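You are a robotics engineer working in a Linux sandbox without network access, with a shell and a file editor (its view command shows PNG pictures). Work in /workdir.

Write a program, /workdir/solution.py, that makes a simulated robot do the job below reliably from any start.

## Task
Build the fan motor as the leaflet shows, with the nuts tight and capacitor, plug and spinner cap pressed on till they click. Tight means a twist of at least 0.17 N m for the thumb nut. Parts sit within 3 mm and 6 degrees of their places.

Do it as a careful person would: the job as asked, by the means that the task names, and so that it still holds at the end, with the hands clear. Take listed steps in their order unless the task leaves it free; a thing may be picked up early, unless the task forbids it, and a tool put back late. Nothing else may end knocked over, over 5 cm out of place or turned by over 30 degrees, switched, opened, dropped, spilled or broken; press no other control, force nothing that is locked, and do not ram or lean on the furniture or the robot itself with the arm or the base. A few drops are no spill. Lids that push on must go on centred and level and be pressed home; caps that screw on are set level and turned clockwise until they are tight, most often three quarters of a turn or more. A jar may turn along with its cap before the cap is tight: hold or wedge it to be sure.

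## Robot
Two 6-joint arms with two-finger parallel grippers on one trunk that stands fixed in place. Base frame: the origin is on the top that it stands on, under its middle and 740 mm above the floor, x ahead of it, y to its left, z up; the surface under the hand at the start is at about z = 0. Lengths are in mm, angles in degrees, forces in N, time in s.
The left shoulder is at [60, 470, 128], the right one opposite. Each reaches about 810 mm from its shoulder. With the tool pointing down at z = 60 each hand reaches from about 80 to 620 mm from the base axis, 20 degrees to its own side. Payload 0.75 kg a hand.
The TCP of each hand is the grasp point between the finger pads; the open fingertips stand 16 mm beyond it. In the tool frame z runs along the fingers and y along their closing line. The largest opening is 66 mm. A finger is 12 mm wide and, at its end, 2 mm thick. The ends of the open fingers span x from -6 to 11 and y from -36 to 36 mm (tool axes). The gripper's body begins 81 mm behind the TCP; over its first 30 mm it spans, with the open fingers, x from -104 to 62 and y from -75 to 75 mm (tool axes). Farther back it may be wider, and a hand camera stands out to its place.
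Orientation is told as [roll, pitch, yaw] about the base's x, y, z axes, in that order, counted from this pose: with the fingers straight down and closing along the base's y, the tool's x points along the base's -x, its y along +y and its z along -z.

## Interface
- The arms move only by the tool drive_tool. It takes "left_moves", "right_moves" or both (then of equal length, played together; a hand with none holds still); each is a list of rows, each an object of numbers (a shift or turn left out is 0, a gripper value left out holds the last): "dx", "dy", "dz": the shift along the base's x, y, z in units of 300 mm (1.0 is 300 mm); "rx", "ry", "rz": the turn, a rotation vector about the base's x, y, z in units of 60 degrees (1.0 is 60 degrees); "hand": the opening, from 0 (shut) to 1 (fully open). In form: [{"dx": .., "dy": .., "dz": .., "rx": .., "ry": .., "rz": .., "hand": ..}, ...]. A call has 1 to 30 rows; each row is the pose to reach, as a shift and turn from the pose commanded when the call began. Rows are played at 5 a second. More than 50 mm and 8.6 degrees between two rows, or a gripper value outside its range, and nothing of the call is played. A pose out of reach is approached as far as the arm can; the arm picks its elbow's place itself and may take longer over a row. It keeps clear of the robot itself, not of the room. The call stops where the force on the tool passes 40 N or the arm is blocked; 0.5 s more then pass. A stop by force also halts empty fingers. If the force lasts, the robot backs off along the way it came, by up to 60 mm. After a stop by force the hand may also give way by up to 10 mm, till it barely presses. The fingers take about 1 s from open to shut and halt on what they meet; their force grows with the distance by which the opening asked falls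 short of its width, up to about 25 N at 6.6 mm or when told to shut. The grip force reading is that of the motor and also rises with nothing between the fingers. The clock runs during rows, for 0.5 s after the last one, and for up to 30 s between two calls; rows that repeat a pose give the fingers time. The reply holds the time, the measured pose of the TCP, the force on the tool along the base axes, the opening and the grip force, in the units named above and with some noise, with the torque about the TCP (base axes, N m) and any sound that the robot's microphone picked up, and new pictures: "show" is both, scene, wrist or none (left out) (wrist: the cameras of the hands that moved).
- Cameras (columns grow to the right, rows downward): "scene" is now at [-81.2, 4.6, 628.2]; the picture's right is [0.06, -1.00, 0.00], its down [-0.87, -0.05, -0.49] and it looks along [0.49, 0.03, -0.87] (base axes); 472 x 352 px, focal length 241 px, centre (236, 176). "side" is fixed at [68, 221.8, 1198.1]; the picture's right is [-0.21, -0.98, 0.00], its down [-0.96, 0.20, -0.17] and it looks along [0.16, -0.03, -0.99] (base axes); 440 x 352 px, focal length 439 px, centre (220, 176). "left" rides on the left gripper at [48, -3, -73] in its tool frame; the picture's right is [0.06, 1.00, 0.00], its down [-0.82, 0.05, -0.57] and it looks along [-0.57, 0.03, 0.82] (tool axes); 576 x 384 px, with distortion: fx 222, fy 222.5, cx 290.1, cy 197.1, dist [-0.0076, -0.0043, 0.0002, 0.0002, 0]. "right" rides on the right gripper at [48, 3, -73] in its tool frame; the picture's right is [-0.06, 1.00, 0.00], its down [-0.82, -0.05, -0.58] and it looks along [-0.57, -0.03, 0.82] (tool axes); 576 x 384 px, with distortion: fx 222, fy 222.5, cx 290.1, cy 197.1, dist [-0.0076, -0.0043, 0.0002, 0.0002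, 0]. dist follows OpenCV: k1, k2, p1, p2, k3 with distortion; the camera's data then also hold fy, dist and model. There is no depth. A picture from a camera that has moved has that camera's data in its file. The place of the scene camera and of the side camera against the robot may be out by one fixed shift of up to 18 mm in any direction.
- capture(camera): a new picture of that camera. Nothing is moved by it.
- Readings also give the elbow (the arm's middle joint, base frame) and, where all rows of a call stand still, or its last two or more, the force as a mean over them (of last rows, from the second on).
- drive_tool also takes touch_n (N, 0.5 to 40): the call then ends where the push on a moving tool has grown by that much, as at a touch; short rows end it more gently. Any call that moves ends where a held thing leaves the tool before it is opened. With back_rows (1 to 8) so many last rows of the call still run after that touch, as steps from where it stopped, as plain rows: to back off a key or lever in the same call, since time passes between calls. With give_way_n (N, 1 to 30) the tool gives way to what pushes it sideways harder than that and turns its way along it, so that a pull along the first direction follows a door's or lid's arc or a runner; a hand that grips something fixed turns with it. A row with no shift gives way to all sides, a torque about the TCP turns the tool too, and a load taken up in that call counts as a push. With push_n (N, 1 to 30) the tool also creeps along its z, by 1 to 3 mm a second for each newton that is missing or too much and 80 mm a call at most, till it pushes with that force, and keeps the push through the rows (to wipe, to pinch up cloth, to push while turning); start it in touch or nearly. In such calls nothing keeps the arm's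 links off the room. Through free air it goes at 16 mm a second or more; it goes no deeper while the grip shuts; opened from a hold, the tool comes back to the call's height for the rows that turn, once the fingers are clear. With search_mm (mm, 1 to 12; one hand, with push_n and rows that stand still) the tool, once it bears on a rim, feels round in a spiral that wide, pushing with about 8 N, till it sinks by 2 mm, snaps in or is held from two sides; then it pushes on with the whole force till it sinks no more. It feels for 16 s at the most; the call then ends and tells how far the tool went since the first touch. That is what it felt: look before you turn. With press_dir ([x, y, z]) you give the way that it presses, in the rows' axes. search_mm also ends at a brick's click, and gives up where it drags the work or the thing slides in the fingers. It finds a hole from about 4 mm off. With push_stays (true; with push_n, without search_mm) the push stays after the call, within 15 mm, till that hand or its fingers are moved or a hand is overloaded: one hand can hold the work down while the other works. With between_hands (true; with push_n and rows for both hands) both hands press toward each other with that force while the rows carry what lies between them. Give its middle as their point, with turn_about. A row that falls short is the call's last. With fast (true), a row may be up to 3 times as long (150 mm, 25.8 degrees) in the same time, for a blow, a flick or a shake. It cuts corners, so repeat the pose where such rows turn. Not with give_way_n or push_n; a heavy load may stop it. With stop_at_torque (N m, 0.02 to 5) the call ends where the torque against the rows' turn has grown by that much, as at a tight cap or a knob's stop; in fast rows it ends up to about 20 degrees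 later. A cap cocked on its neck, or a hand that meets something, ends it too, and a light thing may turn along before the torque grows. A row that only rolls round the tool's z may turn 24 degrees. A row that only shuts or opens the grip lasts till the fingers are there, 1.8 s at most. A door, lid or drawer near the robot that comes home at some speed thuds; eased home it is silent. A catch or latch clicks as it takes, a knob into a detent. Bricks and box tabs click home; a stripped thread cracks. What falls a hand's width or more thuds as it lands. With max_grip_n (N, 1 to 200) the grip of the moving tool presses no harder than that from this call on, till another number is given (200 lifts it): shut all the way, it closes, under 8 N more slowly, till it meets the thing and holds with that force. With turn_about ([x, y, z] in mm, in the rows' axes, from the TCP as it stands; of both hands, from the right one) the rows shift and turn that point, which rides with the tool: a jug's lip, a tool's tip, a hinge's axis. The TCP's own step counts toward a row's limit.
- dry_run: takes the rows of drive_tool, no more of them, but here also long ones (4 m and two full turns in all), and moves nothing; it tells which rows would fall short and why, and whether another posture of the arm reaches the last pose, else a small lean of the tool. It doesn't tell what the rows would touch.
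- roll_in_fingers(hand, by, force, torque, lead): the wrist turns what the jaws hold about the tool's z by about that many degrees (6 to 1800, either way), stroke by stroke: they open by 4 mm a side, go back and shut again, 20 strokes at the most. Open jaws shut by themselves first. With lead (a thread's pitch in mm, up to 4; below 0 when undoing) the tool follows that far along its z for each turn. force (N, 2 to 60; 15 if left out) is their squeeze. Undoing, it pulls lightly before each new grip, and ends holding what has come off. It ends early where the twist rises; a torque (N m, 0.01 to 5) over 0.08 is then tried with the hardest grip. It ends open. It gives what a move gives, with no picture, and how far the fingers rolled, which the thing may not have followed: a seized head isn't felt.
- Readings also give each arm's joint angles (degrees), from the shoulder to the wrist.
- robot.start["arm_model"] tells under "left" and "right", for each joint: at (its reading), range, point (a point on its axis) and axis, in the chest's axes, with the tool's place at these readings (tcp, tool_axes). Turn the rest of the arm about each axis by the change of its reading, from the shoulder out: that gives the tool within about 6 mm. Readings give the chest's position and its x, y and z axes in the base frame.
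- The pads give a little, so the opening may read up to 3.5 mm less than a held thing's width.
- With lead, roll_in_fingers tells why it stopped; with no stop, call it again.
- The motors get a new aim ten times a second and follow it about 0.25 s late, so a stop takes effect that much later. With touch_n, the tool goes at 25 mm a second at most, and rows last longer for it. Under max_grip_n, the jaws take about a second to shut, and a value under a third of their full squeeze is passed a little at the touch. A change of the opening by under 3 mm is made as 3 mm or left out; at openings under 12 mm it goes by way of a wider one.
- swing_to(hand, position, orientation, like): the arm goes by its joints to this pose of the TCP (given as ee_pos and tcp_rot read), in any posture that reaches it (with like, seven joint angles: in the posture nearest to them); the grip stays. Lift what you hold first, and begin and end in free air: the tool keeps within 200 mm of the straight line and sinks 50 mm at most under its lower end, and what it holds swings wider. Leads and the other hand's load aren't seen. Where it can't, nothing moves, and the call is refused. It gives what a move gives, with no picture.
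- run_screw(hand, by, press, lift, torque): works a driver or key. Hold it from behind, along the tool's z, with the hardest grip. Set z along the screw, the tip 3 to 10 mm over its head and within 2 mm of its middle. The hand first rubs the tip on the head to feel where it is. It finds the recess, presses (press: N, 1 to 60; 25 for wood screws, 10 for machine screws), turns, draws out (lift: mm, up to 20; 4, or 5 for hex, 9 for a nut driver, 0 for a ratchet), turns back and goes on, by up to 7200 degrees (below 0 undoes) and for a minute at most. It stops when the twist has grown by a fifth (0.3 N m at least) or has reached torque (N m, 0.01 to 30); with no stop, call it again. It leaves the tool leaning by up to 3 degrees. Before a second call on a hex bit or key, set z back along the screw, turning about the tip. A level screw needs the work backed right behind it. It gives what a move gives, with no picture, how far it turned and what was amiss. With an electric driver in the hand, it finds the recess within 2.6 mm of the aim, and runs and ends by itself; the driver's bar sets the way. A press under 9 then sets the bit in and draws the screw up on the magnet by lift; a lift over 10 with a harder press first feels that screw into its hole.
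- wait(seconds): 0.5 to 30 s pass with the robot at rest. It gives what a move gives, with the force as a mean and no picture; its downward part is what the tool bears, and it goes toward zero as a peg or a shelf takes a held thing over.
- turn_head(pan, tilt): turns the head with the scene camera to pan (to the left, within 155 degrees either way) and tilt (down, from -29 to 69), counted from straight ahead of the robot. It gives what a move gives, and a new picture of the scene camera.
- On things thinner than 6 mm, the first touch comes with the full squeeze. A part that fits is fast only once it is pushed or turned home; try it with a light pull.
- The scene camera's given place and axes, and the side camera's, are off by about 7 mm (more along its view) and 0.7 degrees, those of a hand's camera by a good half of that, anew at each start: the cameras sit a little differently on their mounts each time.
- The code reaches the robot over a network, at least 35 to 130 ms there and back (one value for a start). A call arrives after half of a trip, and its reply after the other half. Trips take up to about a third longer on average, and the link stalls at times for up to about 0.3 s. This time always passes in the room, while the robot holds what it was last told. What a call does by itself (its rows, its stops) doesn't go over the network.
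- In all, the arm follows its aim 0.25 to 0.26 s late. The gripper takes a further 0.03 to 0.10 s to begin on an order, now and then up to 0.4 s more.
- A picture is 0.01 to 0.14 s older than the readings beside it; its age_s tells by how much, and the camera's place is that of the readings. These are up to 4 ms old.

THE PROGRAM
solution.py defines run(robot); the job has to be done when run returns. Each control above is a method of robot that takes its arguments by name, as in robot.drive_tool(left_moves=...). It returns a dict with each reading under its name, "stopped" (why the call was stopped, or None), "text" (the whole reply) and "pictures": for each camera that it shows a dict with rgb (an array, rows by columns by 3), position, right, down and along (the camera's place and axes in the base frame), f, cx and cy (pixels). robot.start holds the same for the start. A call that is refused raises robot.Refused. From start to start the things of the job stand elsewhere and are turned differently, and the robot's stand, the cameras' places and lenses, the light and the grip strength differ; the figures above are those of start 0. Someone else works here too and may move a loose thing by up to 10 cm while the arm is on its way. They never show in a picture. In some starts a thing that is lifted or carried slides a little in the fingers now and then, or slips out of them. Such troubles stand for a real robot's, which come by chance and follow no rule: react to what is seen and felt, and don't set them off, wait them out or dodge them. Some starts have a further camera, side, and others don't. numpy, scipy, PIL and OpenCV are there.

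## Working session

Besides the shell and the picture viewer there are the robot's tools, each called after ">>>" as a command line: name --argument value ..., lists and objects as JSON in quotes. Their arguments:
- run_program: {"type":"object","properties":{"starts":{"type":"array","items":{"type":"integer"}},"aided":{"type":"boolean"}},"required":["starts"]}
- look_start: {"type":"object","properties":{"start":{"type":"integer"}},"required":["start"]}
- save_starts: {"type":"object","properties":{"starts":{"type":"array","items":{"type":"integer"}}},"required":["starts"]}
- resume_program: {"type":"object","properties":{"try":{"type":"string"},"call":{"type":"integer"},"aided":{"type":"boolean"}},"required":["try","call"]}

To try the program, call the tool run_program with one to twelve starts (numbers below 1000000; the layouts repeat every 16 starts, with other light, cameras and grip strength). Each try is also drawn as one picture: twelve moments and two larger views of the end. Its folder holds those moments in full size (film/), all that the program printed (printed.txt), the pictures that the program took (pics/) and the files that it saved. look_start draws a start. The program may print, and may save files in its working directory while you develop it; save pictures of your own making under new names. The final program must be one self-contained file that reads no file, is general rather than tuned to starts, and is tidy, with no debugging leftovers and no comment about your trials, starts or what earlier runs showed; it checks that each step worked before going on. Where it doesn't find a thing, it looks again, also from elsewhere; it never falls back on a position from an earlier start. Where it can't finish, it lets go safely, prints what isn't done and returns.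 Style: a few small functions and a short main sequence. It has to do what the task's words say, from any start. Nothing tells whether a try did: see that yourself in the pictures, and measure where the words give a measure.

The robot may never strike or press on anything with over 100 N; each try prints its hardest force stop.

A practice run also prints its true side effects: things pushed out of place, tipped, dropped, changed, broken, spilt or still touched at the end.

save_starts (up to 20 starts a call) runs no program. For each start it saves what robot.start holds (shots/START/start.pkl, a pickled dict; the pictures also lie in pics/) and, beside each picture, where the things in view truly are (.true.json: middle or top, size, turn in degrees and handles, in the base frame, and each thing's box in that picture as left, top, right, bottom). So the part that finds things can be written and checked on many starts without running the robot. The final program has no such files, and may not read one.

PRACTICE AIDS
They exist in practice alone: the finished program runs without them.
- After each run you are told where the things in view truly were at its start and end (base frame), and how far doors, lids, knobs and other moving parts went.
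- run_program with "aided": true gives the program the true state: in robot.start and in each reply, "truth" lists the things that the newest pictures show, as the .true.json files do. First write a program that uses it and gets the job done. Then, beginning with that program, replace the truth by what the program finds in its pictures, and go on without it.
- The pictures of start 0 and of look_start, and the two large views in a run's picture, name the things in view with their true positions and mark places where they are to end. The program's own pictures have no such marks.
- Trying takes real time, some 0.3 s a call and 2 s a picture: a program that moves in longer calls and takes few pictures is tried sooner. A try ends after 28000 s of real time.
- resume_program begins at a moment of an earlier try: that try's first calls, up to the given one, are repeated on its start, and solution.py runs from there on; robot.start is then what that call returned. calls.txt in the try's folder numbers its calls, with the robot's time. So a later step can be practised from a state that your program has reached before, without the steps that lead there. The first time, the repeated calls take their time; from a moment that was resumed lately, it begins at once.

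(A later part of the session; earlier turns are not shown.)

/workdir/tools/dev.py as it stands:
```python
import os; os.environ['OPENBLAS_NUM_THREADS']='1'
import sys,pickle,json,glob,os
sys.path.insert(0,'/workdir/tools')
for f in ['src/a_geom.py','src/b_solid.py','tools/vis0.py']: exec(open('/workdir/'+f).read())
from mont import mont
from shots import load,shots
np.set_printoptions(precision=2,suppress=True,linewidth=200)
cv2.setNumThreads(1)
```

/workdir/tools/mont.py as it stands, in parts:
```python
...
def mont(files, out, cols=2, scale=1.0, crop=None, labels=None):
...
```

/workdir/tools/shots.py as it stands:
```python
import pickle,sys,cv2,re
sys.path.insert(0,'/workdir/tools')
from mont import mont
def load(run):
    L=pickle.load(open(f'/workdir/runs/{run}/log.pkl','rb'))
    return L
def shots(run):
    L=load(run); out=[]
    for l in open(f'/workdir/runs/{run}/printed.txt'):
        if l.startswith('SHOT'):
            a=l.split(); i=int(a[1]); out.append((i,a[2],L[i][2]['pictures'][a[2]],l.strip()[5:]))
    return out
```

View /workdir/view/a.png

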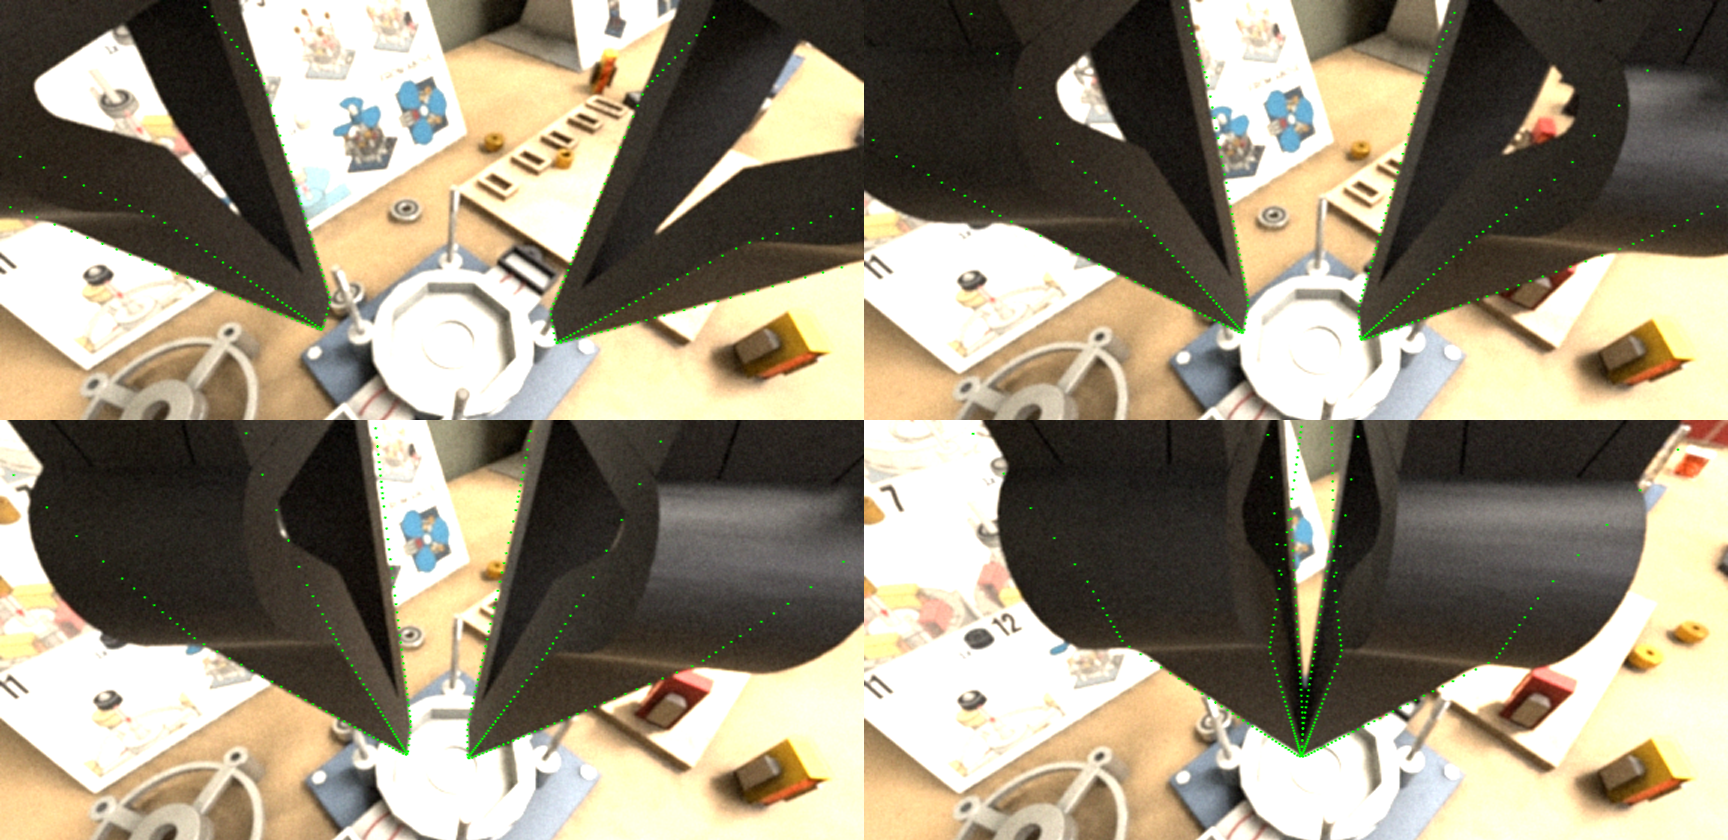

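View /workdir/start0/pics/000_scene.png

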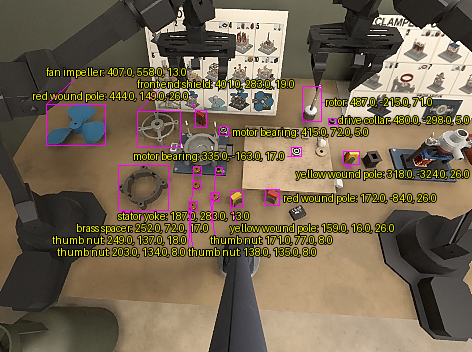

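```bash
cd /workdir && grep SHOT runs/003_start0/printed.txt | cat -n | awk '{$1=$1-1; print}' | cut -c1-90; ls pics view; cat shots/0/pics/000_scene.true.json | head -c 1500
```

```text
0 SHOT 5 left [320, 132, 30] 0 0 190
1 SHOT 9 left [320, 132, 30] 0 0 210
2 SHOT 13 left [320, 132, 30] -45 0 210
3 SHOT 17 left [320, 132, 30] -90 0 210
4 SHOT 21 left [320, 132, 30] -90 25 230
5 SHOT 25 left [320, 132, 30] -45 30 230
6 SHOT 29 left [320, 132, 30] 0 30 230
7 SHOT 33 left [320, 132, 30] 45 0 210
8 SHOT 37 left [320, 132, 30] 90 0 200
9 SHOT 41 left [320, 132, 30] -130 0 210
10 SHOT 45 left [187, 283, 13] 0 0 130
11 SHOT 47 left [187, 283, 13] 0 0 150
12 SHOT 49 left [187, 283, 13] -60 0 150
13 SHOT 51 left [187, 283, 13] -60 30 170
14 SHOT 53 left [187, 283, 13] -120 0 150
15 SHOT 57 left [401, 283, 25] 0 0 130
16 SHOT 61 left [401, 283, 25] 0 0 150
17 SHOT 65 left [401, 283, 25] 30 30 170
18 SHOT 69 left [401, 283, 25] -90 35 170
19 SHOT 73 left [401, 283, 25] -90 0 150
20 SHOT 77 left [407, 558, 13] 0 0 190
21 SHOT 81 left [407, 558, 13] 0 0 130
22 SHOT 85 left [407, 558, 13] 0 0 150
23 SHOT 89 left [407, 558, 13] 30 30 170
24 SHOT 93 left [407, 558, 13] 90 35 170
25 SHOT 97 left [171, 77, 8] -45 0 115
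26 SHOT 99 left [171, 77, 8] -45 35 150
27 SHOT 103 left [159, 16, 30] -45 0 115
28 SHOT 107 left [159, 16, 30] -45 0 125
29 SHOT 111 left [159, 16, 30] -90 0 125
30 SHOT 115 left [159, 16, 30] -5 0 125
31 SHOT 119 left [159, 16, 30] -135 0 125
32 SHOT 123 left [159, 16, 30] -50 35 150
33 SHOT 129 right [172, -84, 30] 67 0 115
34 SHOT 133 right [172, -84, 30] 67 35 150
35 SHOT 137 right [172, -84, 30] 20 35 150
36 SHOT 141 right [136, -156, 8] 0 0 110
37 SHOT 145 right [136, -156, 8] 60 0 110
38 SHOT 149 right [136, -156, 8] 120 0 110
39 SHOT 153 right [136, -156, 8] 60 30 130
40 SHOT 157 right [238, -283, 8] 0 0 110
41 SHOT 161 right [238, -283, 8] 60 0 110
42 SHOT 165 right [238, -283, 8] 120 0 110
43 SHOT 169 right [238, -283, 8] 90 30 130
44 SHOT 173 right [318, -324, 30] 90 0 125
45 SHOT 177 right [318, -324, 30] 0 35 150
46 SHOT 181 right [318, -324, 30] 90 35 150
47 SHOT 185 right [370, -245, 22] 0 0 115
48 SHOT 189 right [370, -245, 22] 30 30 140
49 SHOT 193 right [335, -163, 17] 0 0 110
50 SHOT 197 right [335, -163, 17] 30 30 140
51 SHOT 201 right [480, -298, 5] 0 0 110
52 SHOT 205 right [480, -298, 5] 0 30 140
53 SHOT 209 right [487, -215, 70] 0 30 190
54 SHOT 213 right [487, -215, 70] 30 35 190
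pics:

view:
a.png
at.pkl
at2.pkl
at3.pkl
at4.pkl
b.png
c.png
{"time_s": 0.0, "things": [{"name": "motor bearing", "centre": [335.0, -163.0, 17.0], "size": [30.0, 30.0, 9.0], "yaw": -141.0, "tilt": 0, "foot_top_z": [12.0, 21.0], "box": [291, 147, 301, 156]}, {"name": "stator yoke", "centre": [187.0, 283.0, 13.0], "size": [104.0, 104.0, 26.0], "yaw": 146.0, "tilt": 0, "foot_top_z": [0.0, 26.0], "box": [118, 165, 168, 210]}, {"name": "red wound pole", "centre": [444.0, 149.0, 26.0], "size": [28.0, 28.0, 51.0], "yaw": -32.0, "tilt": 0, "foot_top_z": [0.0, 51.0], "box": [195, 110, 206, 127]}, {"name": "yellow wound pole", "centre": [318.0, -324.0, 26.0], "size": [28.0, 28.0, 51.0], "yaw": -176.0, "tilt": 0, "foot_top_z": [0.0, 51.0], "box": [343, 151, 359, 164]}, {"name": "red wound pole", "centre": [172.0, -84.0, 26.0], "size": [28.0, 28.0, 51.0], "yaw": -23.0, "tilt": 0, "foot_top_z": [0.0, 51.0], "box": [265, 189, 279, 205]}, {"name": "yellow wound pole", "centre": [159.0, 16.0, 26.0], "size": [28.0, 28.0, 51.0], "yaw": 40.0, "tilt": 0, "foot_top_z": [0.0, 51.0], "box": [230, 191, 242, 207]}, {"name": "rotor", "centre": [487.0, -215.0, 71.0], "size": [42.0, 42.0, 142.0], "yaw": 118.0, "tilt": 0, "foot_top_z": [0.0, 142.0], "box": [302, 86, 321, 121]}, {"name": "brass spacer", "centre": [252.0, 72.0, 17.0], "size": [18.0, 18.0, 14.0], "yaw": 73.0, "tilt": 0, "foot_top_z": [10.0, 24.0], "box": [215, 167, 222, 174]}, {"name": "motor bearing", "centre": [415.0, 72.0, 5.0], "size": [30.0, 30.0, 9.0], "yaw": 11.0, "tilt": 0, "foot_top_z": [0.0
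```

```bash
cd /workdir && cat > tools/show.py <<'E'
from dev import *
S=shots(sys.argv[1]); ks=[int(a) for a in sys.argv[4:]]; w=int(sys.argv[2]); sc=float(sys.argv[3])
ims=[]
for k in ks:
    im=cv2.convertScaleAbs(S[k][2]['rgb'][::-1,::-1,::-1],alpha=1.3)
    ims.append(im[max(0,215-w//2):215+w//2,288-w//2:288+w//2])
mont(ims,'view/a.png',max(1,int(1700/(w*sc))),sc,labels=[str(k) for k in ks])
E
python3 tools/show.py 003_start0 280 2 10 11 12 13 14 15 16 17 18
```

```text
(no output)
```

View /workdir/view/a.png

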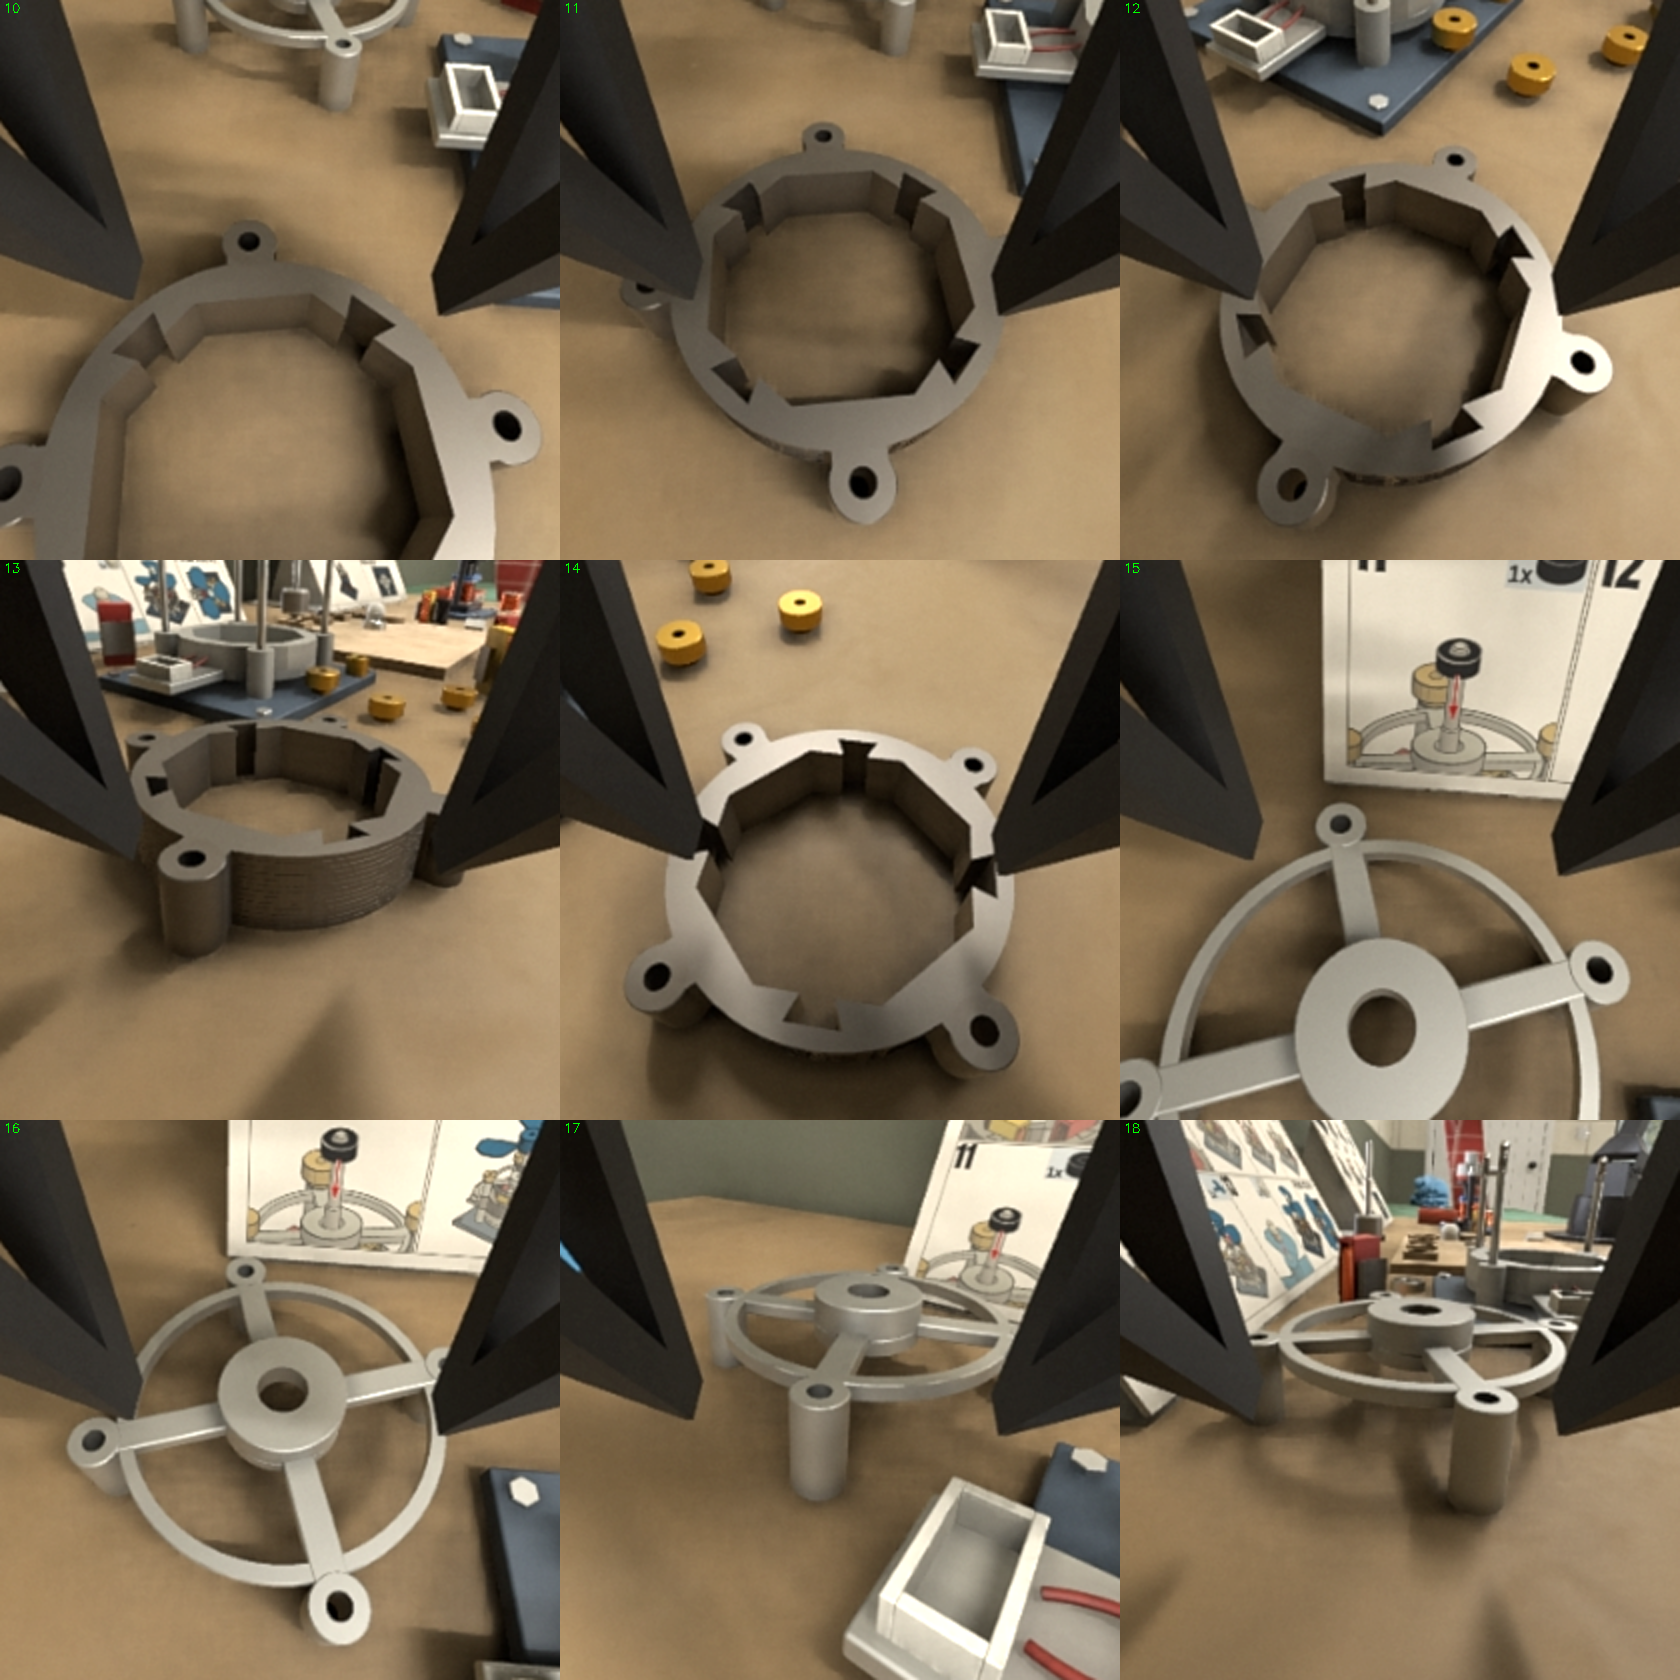

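```bash
cd /workdir && python3 tools/show.py 003_start0 210 2 25 26 27 28 29 30 31 32 33 34 35 44 45 46 49 50 && cp view/a.png view/b.png && python3 tools/show.py 003_start0 210 2 36 37 38 39 40 41 42 43 47 48 51 52 21 22 23 24
```

```text
(no output)
```

View /workdir/view/b.png

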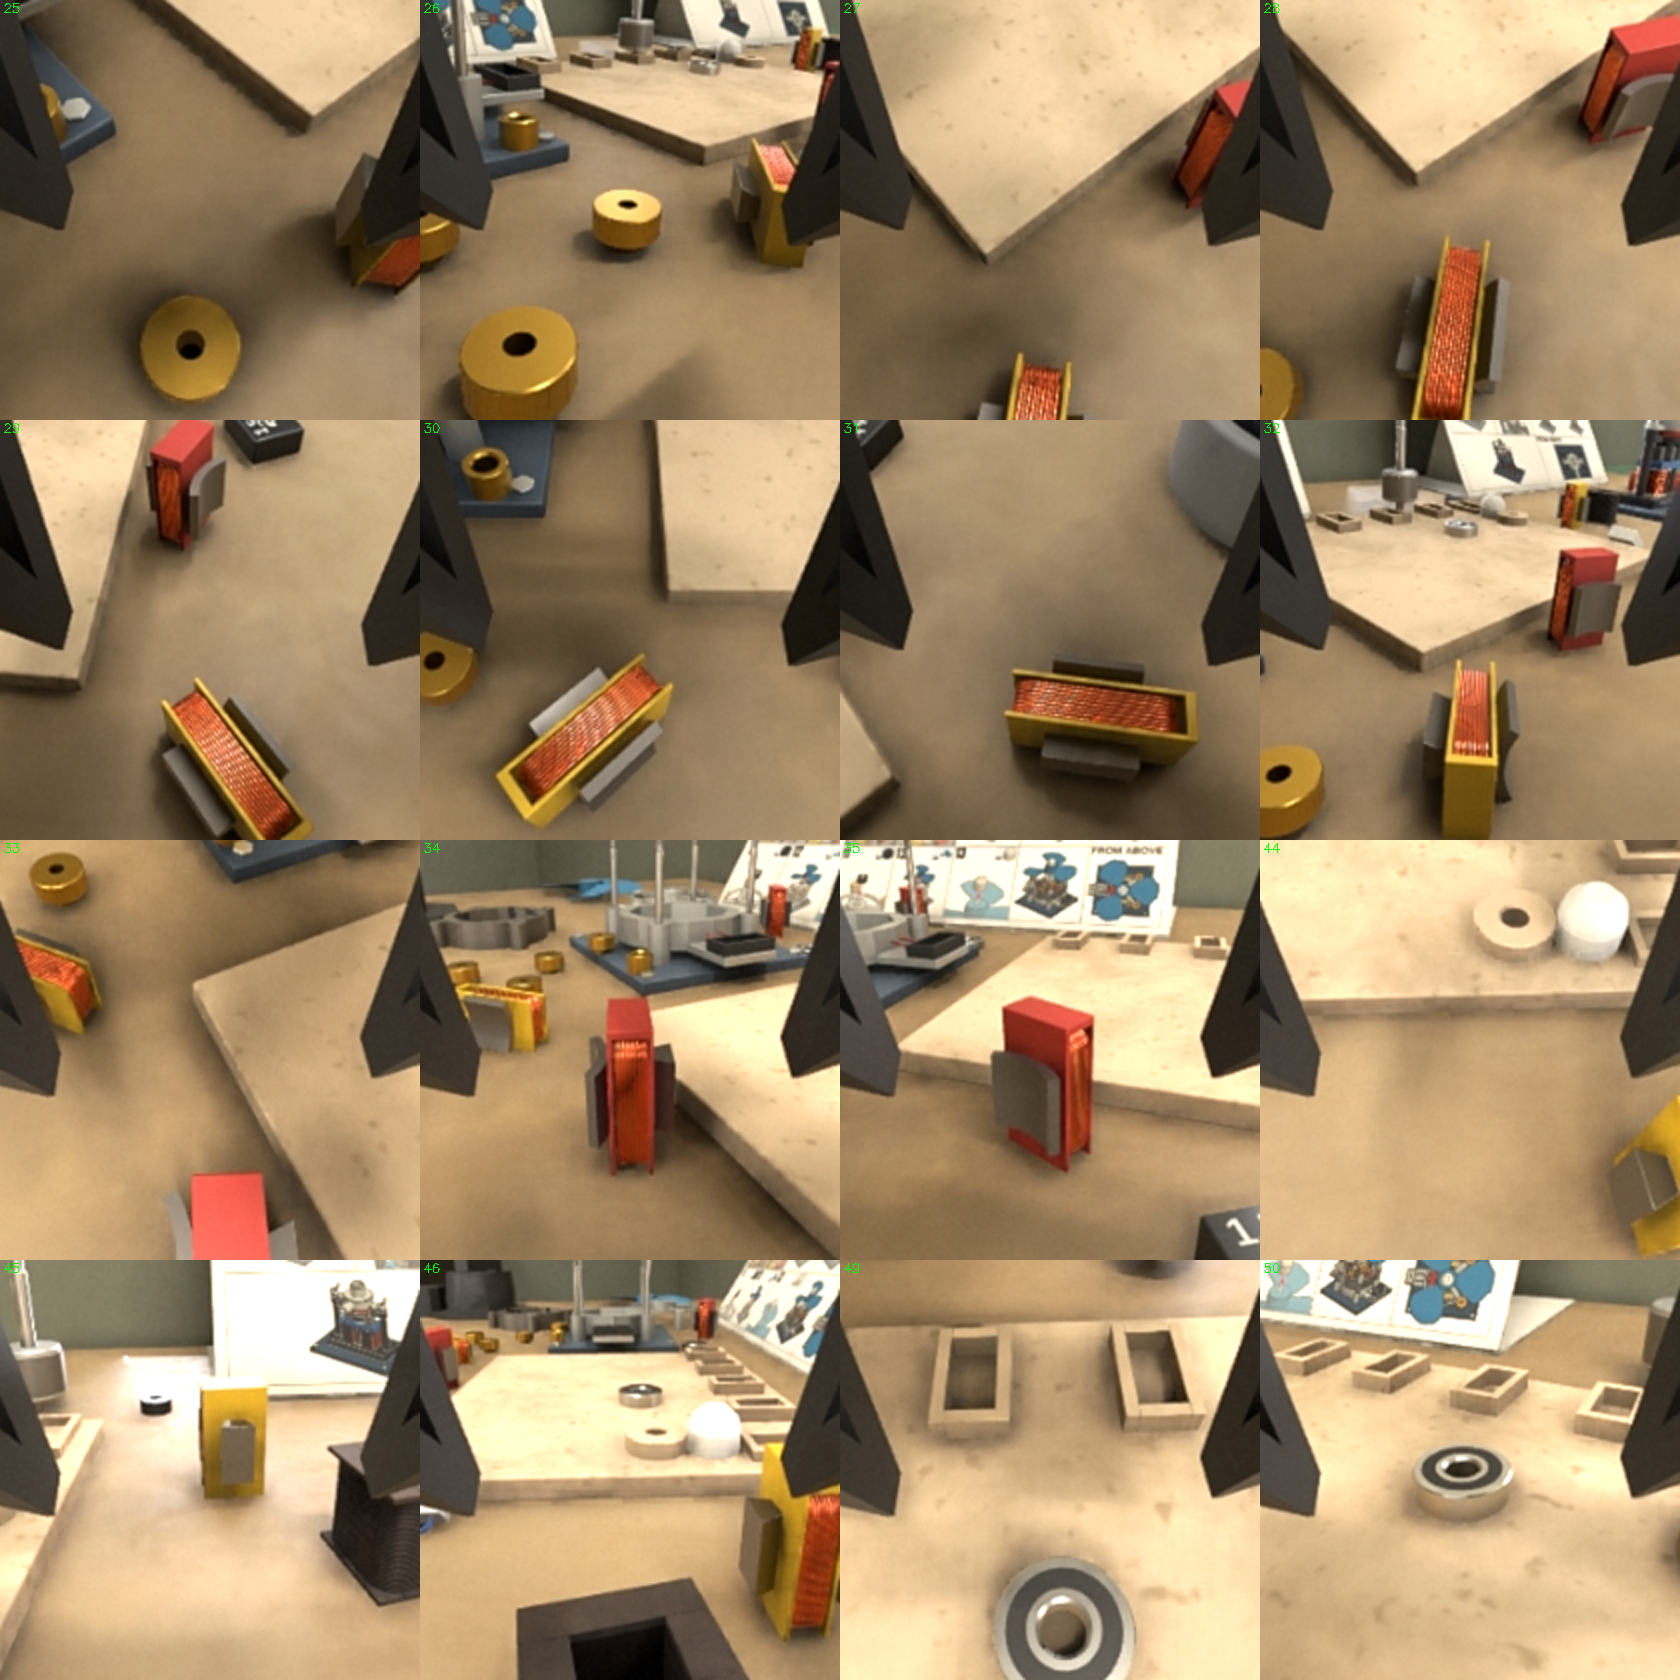

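View /workdir/view/a.png

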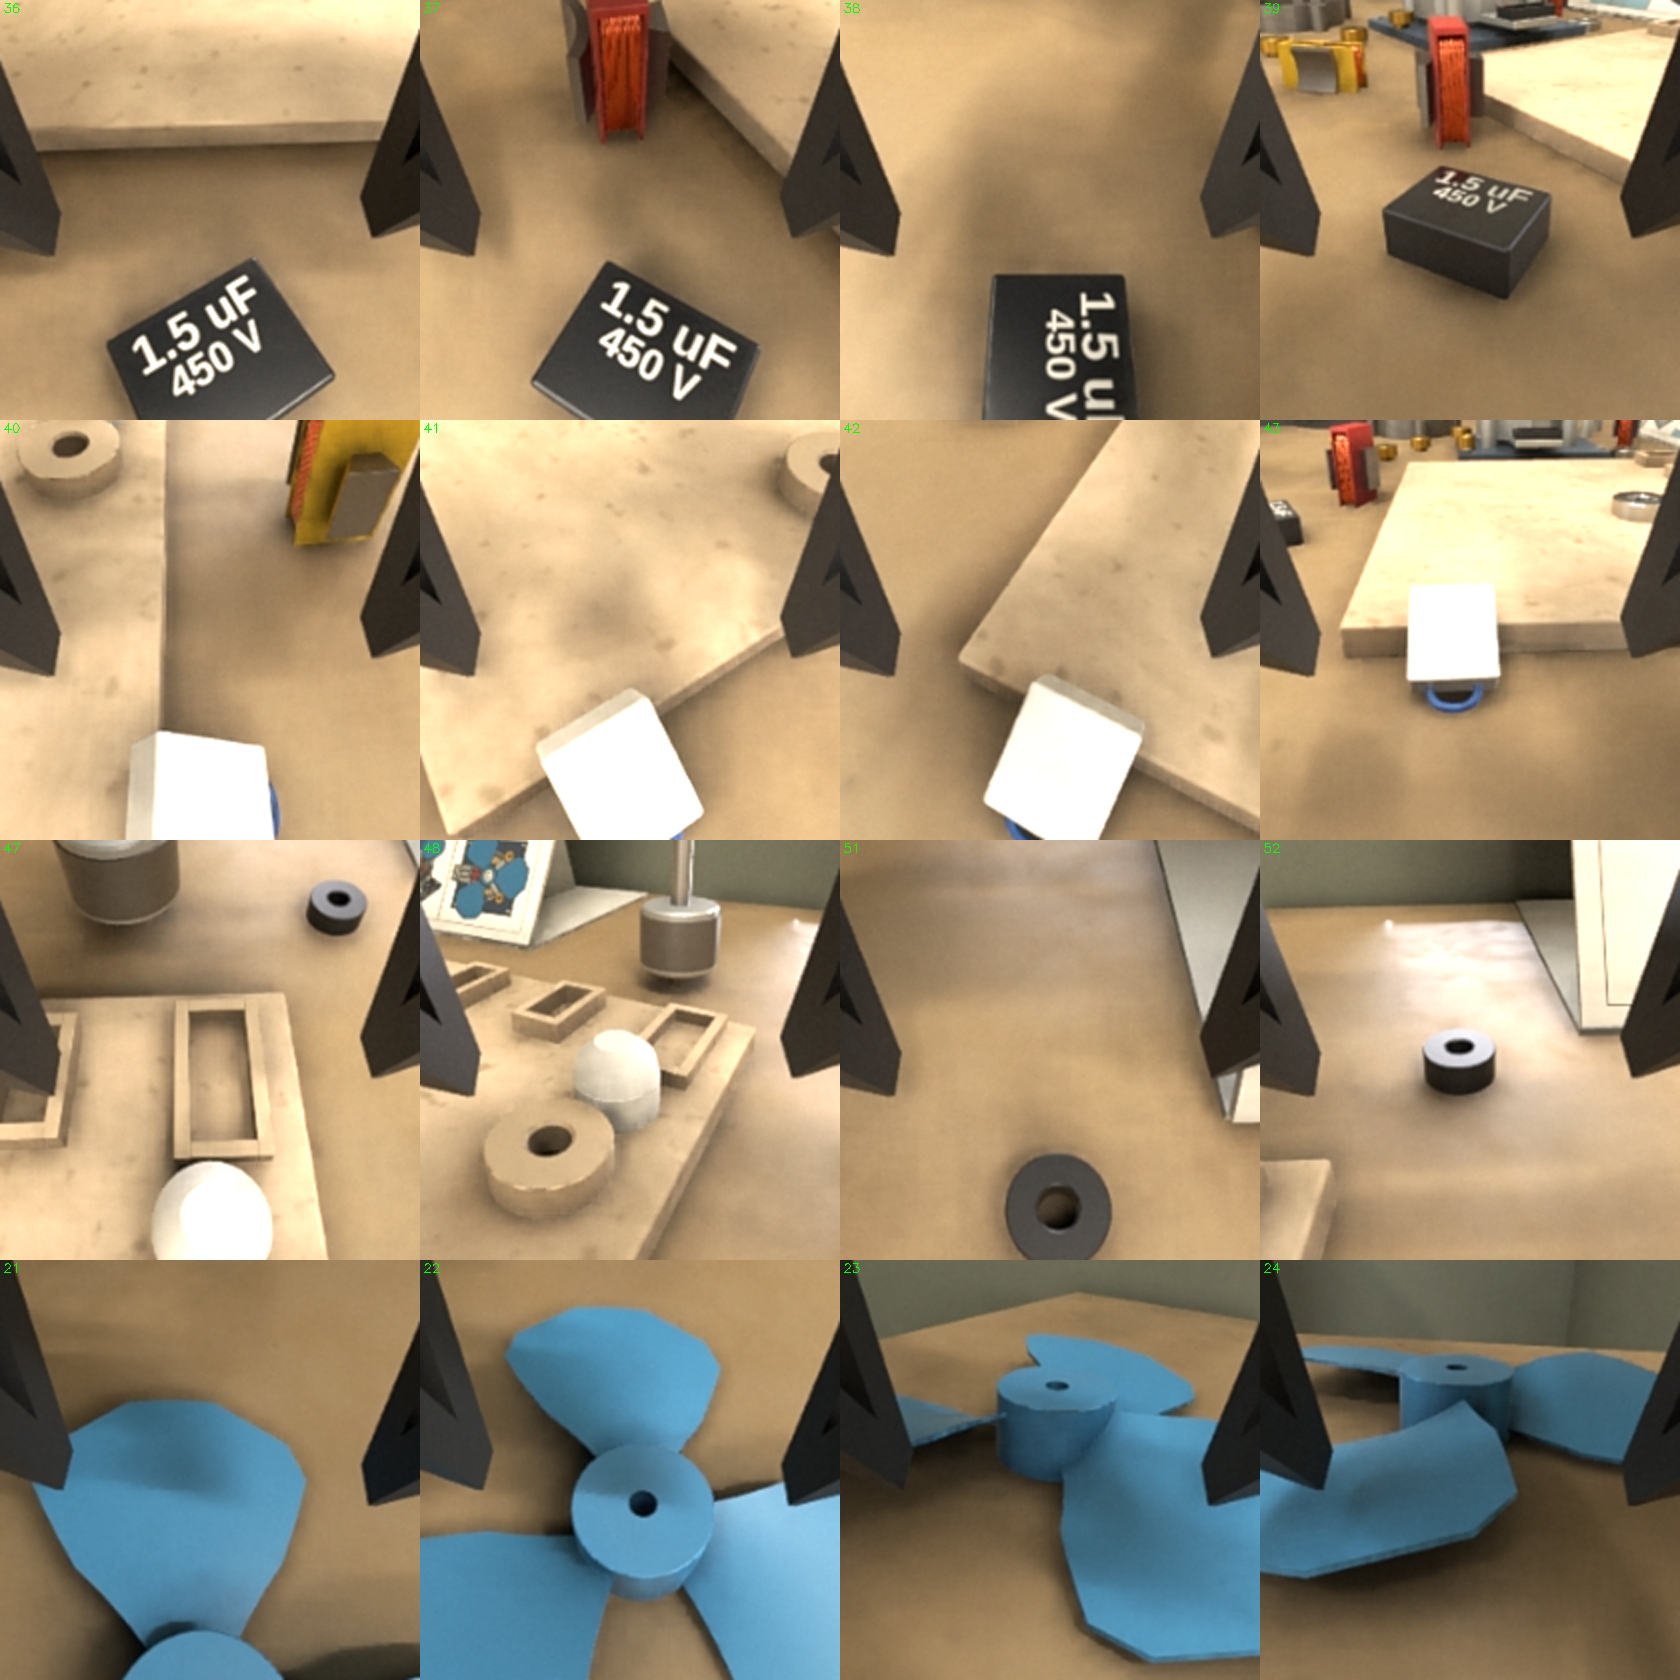

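```bash
cd /workdir && grep SHOT runs/002_start0/printed.txt | head -30; ls runs/002_start0/pics | head -40; python3 - <<'E'
import json,glob
for s in [0,1,2]+list(range(4,16)):
    T={}
    for f in sorted(glob.glob(f'shots/{s}/pics/*.true.json')):
        for t in json.load(open(f))['things']: T[(t['name'],tuple(t['centre']))]=t
    print(s,'; '.join(f"{n.split()[-1][:5] if 'pole' not in n else n[0]+'pole'} {c[0]:.0f},{c[1]:.0f},{c[2]:.0f} t{t['tilt']}" for (n,c),t in T.items() if t.get('tilt',0)>3 or t['foot_top_z'][0]>13))
E
```

```text
000_left.json
000_left.png
000_right.json
000_right.png
000_scene.json
000_scene.png
000_side.json
000_side.png
002_left.json
002_left.png
003_left.json
003_left.png
005_left.json
005_left.png
006_left.json
006_left.png
007_left.json
007_left.png
008_left.json
008_left.png
009_left.json
009_left.png
011_left.json
011_left.png
012_left.json
012_left.png
013_left.json
013_left.png
014_left.json
014_left.png
016_left.json
016_left.png
017_left.json
017_left.png
018_left.json
018_left.png
019_left.json
019_left.png
022_scene.json
022_scene.png
0 
1 beari 407,155,10 t21
2 rpole 138,231,14 t90; nut 221,-343,10 t50
4 beari 235,204,11 t28; nut 179,-201,11 t90
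5 capac 419,170,8 t90
6 
7 rotor 110,-28,21 t90; colla 228,172,11 t90
8 beari 446,87,10 t21; ypole 539,-125,14 t90
9 ypole 107,-286,14 t90
10 nut 172,-150,11 t90
11 rotor 131,-191,21 t90
12 rpole 134,-186,14 t90
13 
14 beari 242,-313,12 t35; rpole 147,-104,14 t90; rpole 203,-36,14 t90; capac 303,-170,20 t90
15 rpole 462,64,14 t90; ypole 255,-235,14 t90
```

```bash
cd /workdir && python3 - <<'E'
import sys; sys.path.insert(0,'tools')
from dev import *
ims=[cv2.imread(f'runs/002_start0/pics/{k:03d}_left.png')[::-1,::-1] for k in (2,3,5,6,7,8,9,11,12,13,14,16,17,18,19)]
mont(ims,'view/a.png',4,0.7,labels=[str(k) for k in (2,3,5,6,7,8,9,11,12,13,14,16,17,18,19)])
E
```

```text
(no output)
```

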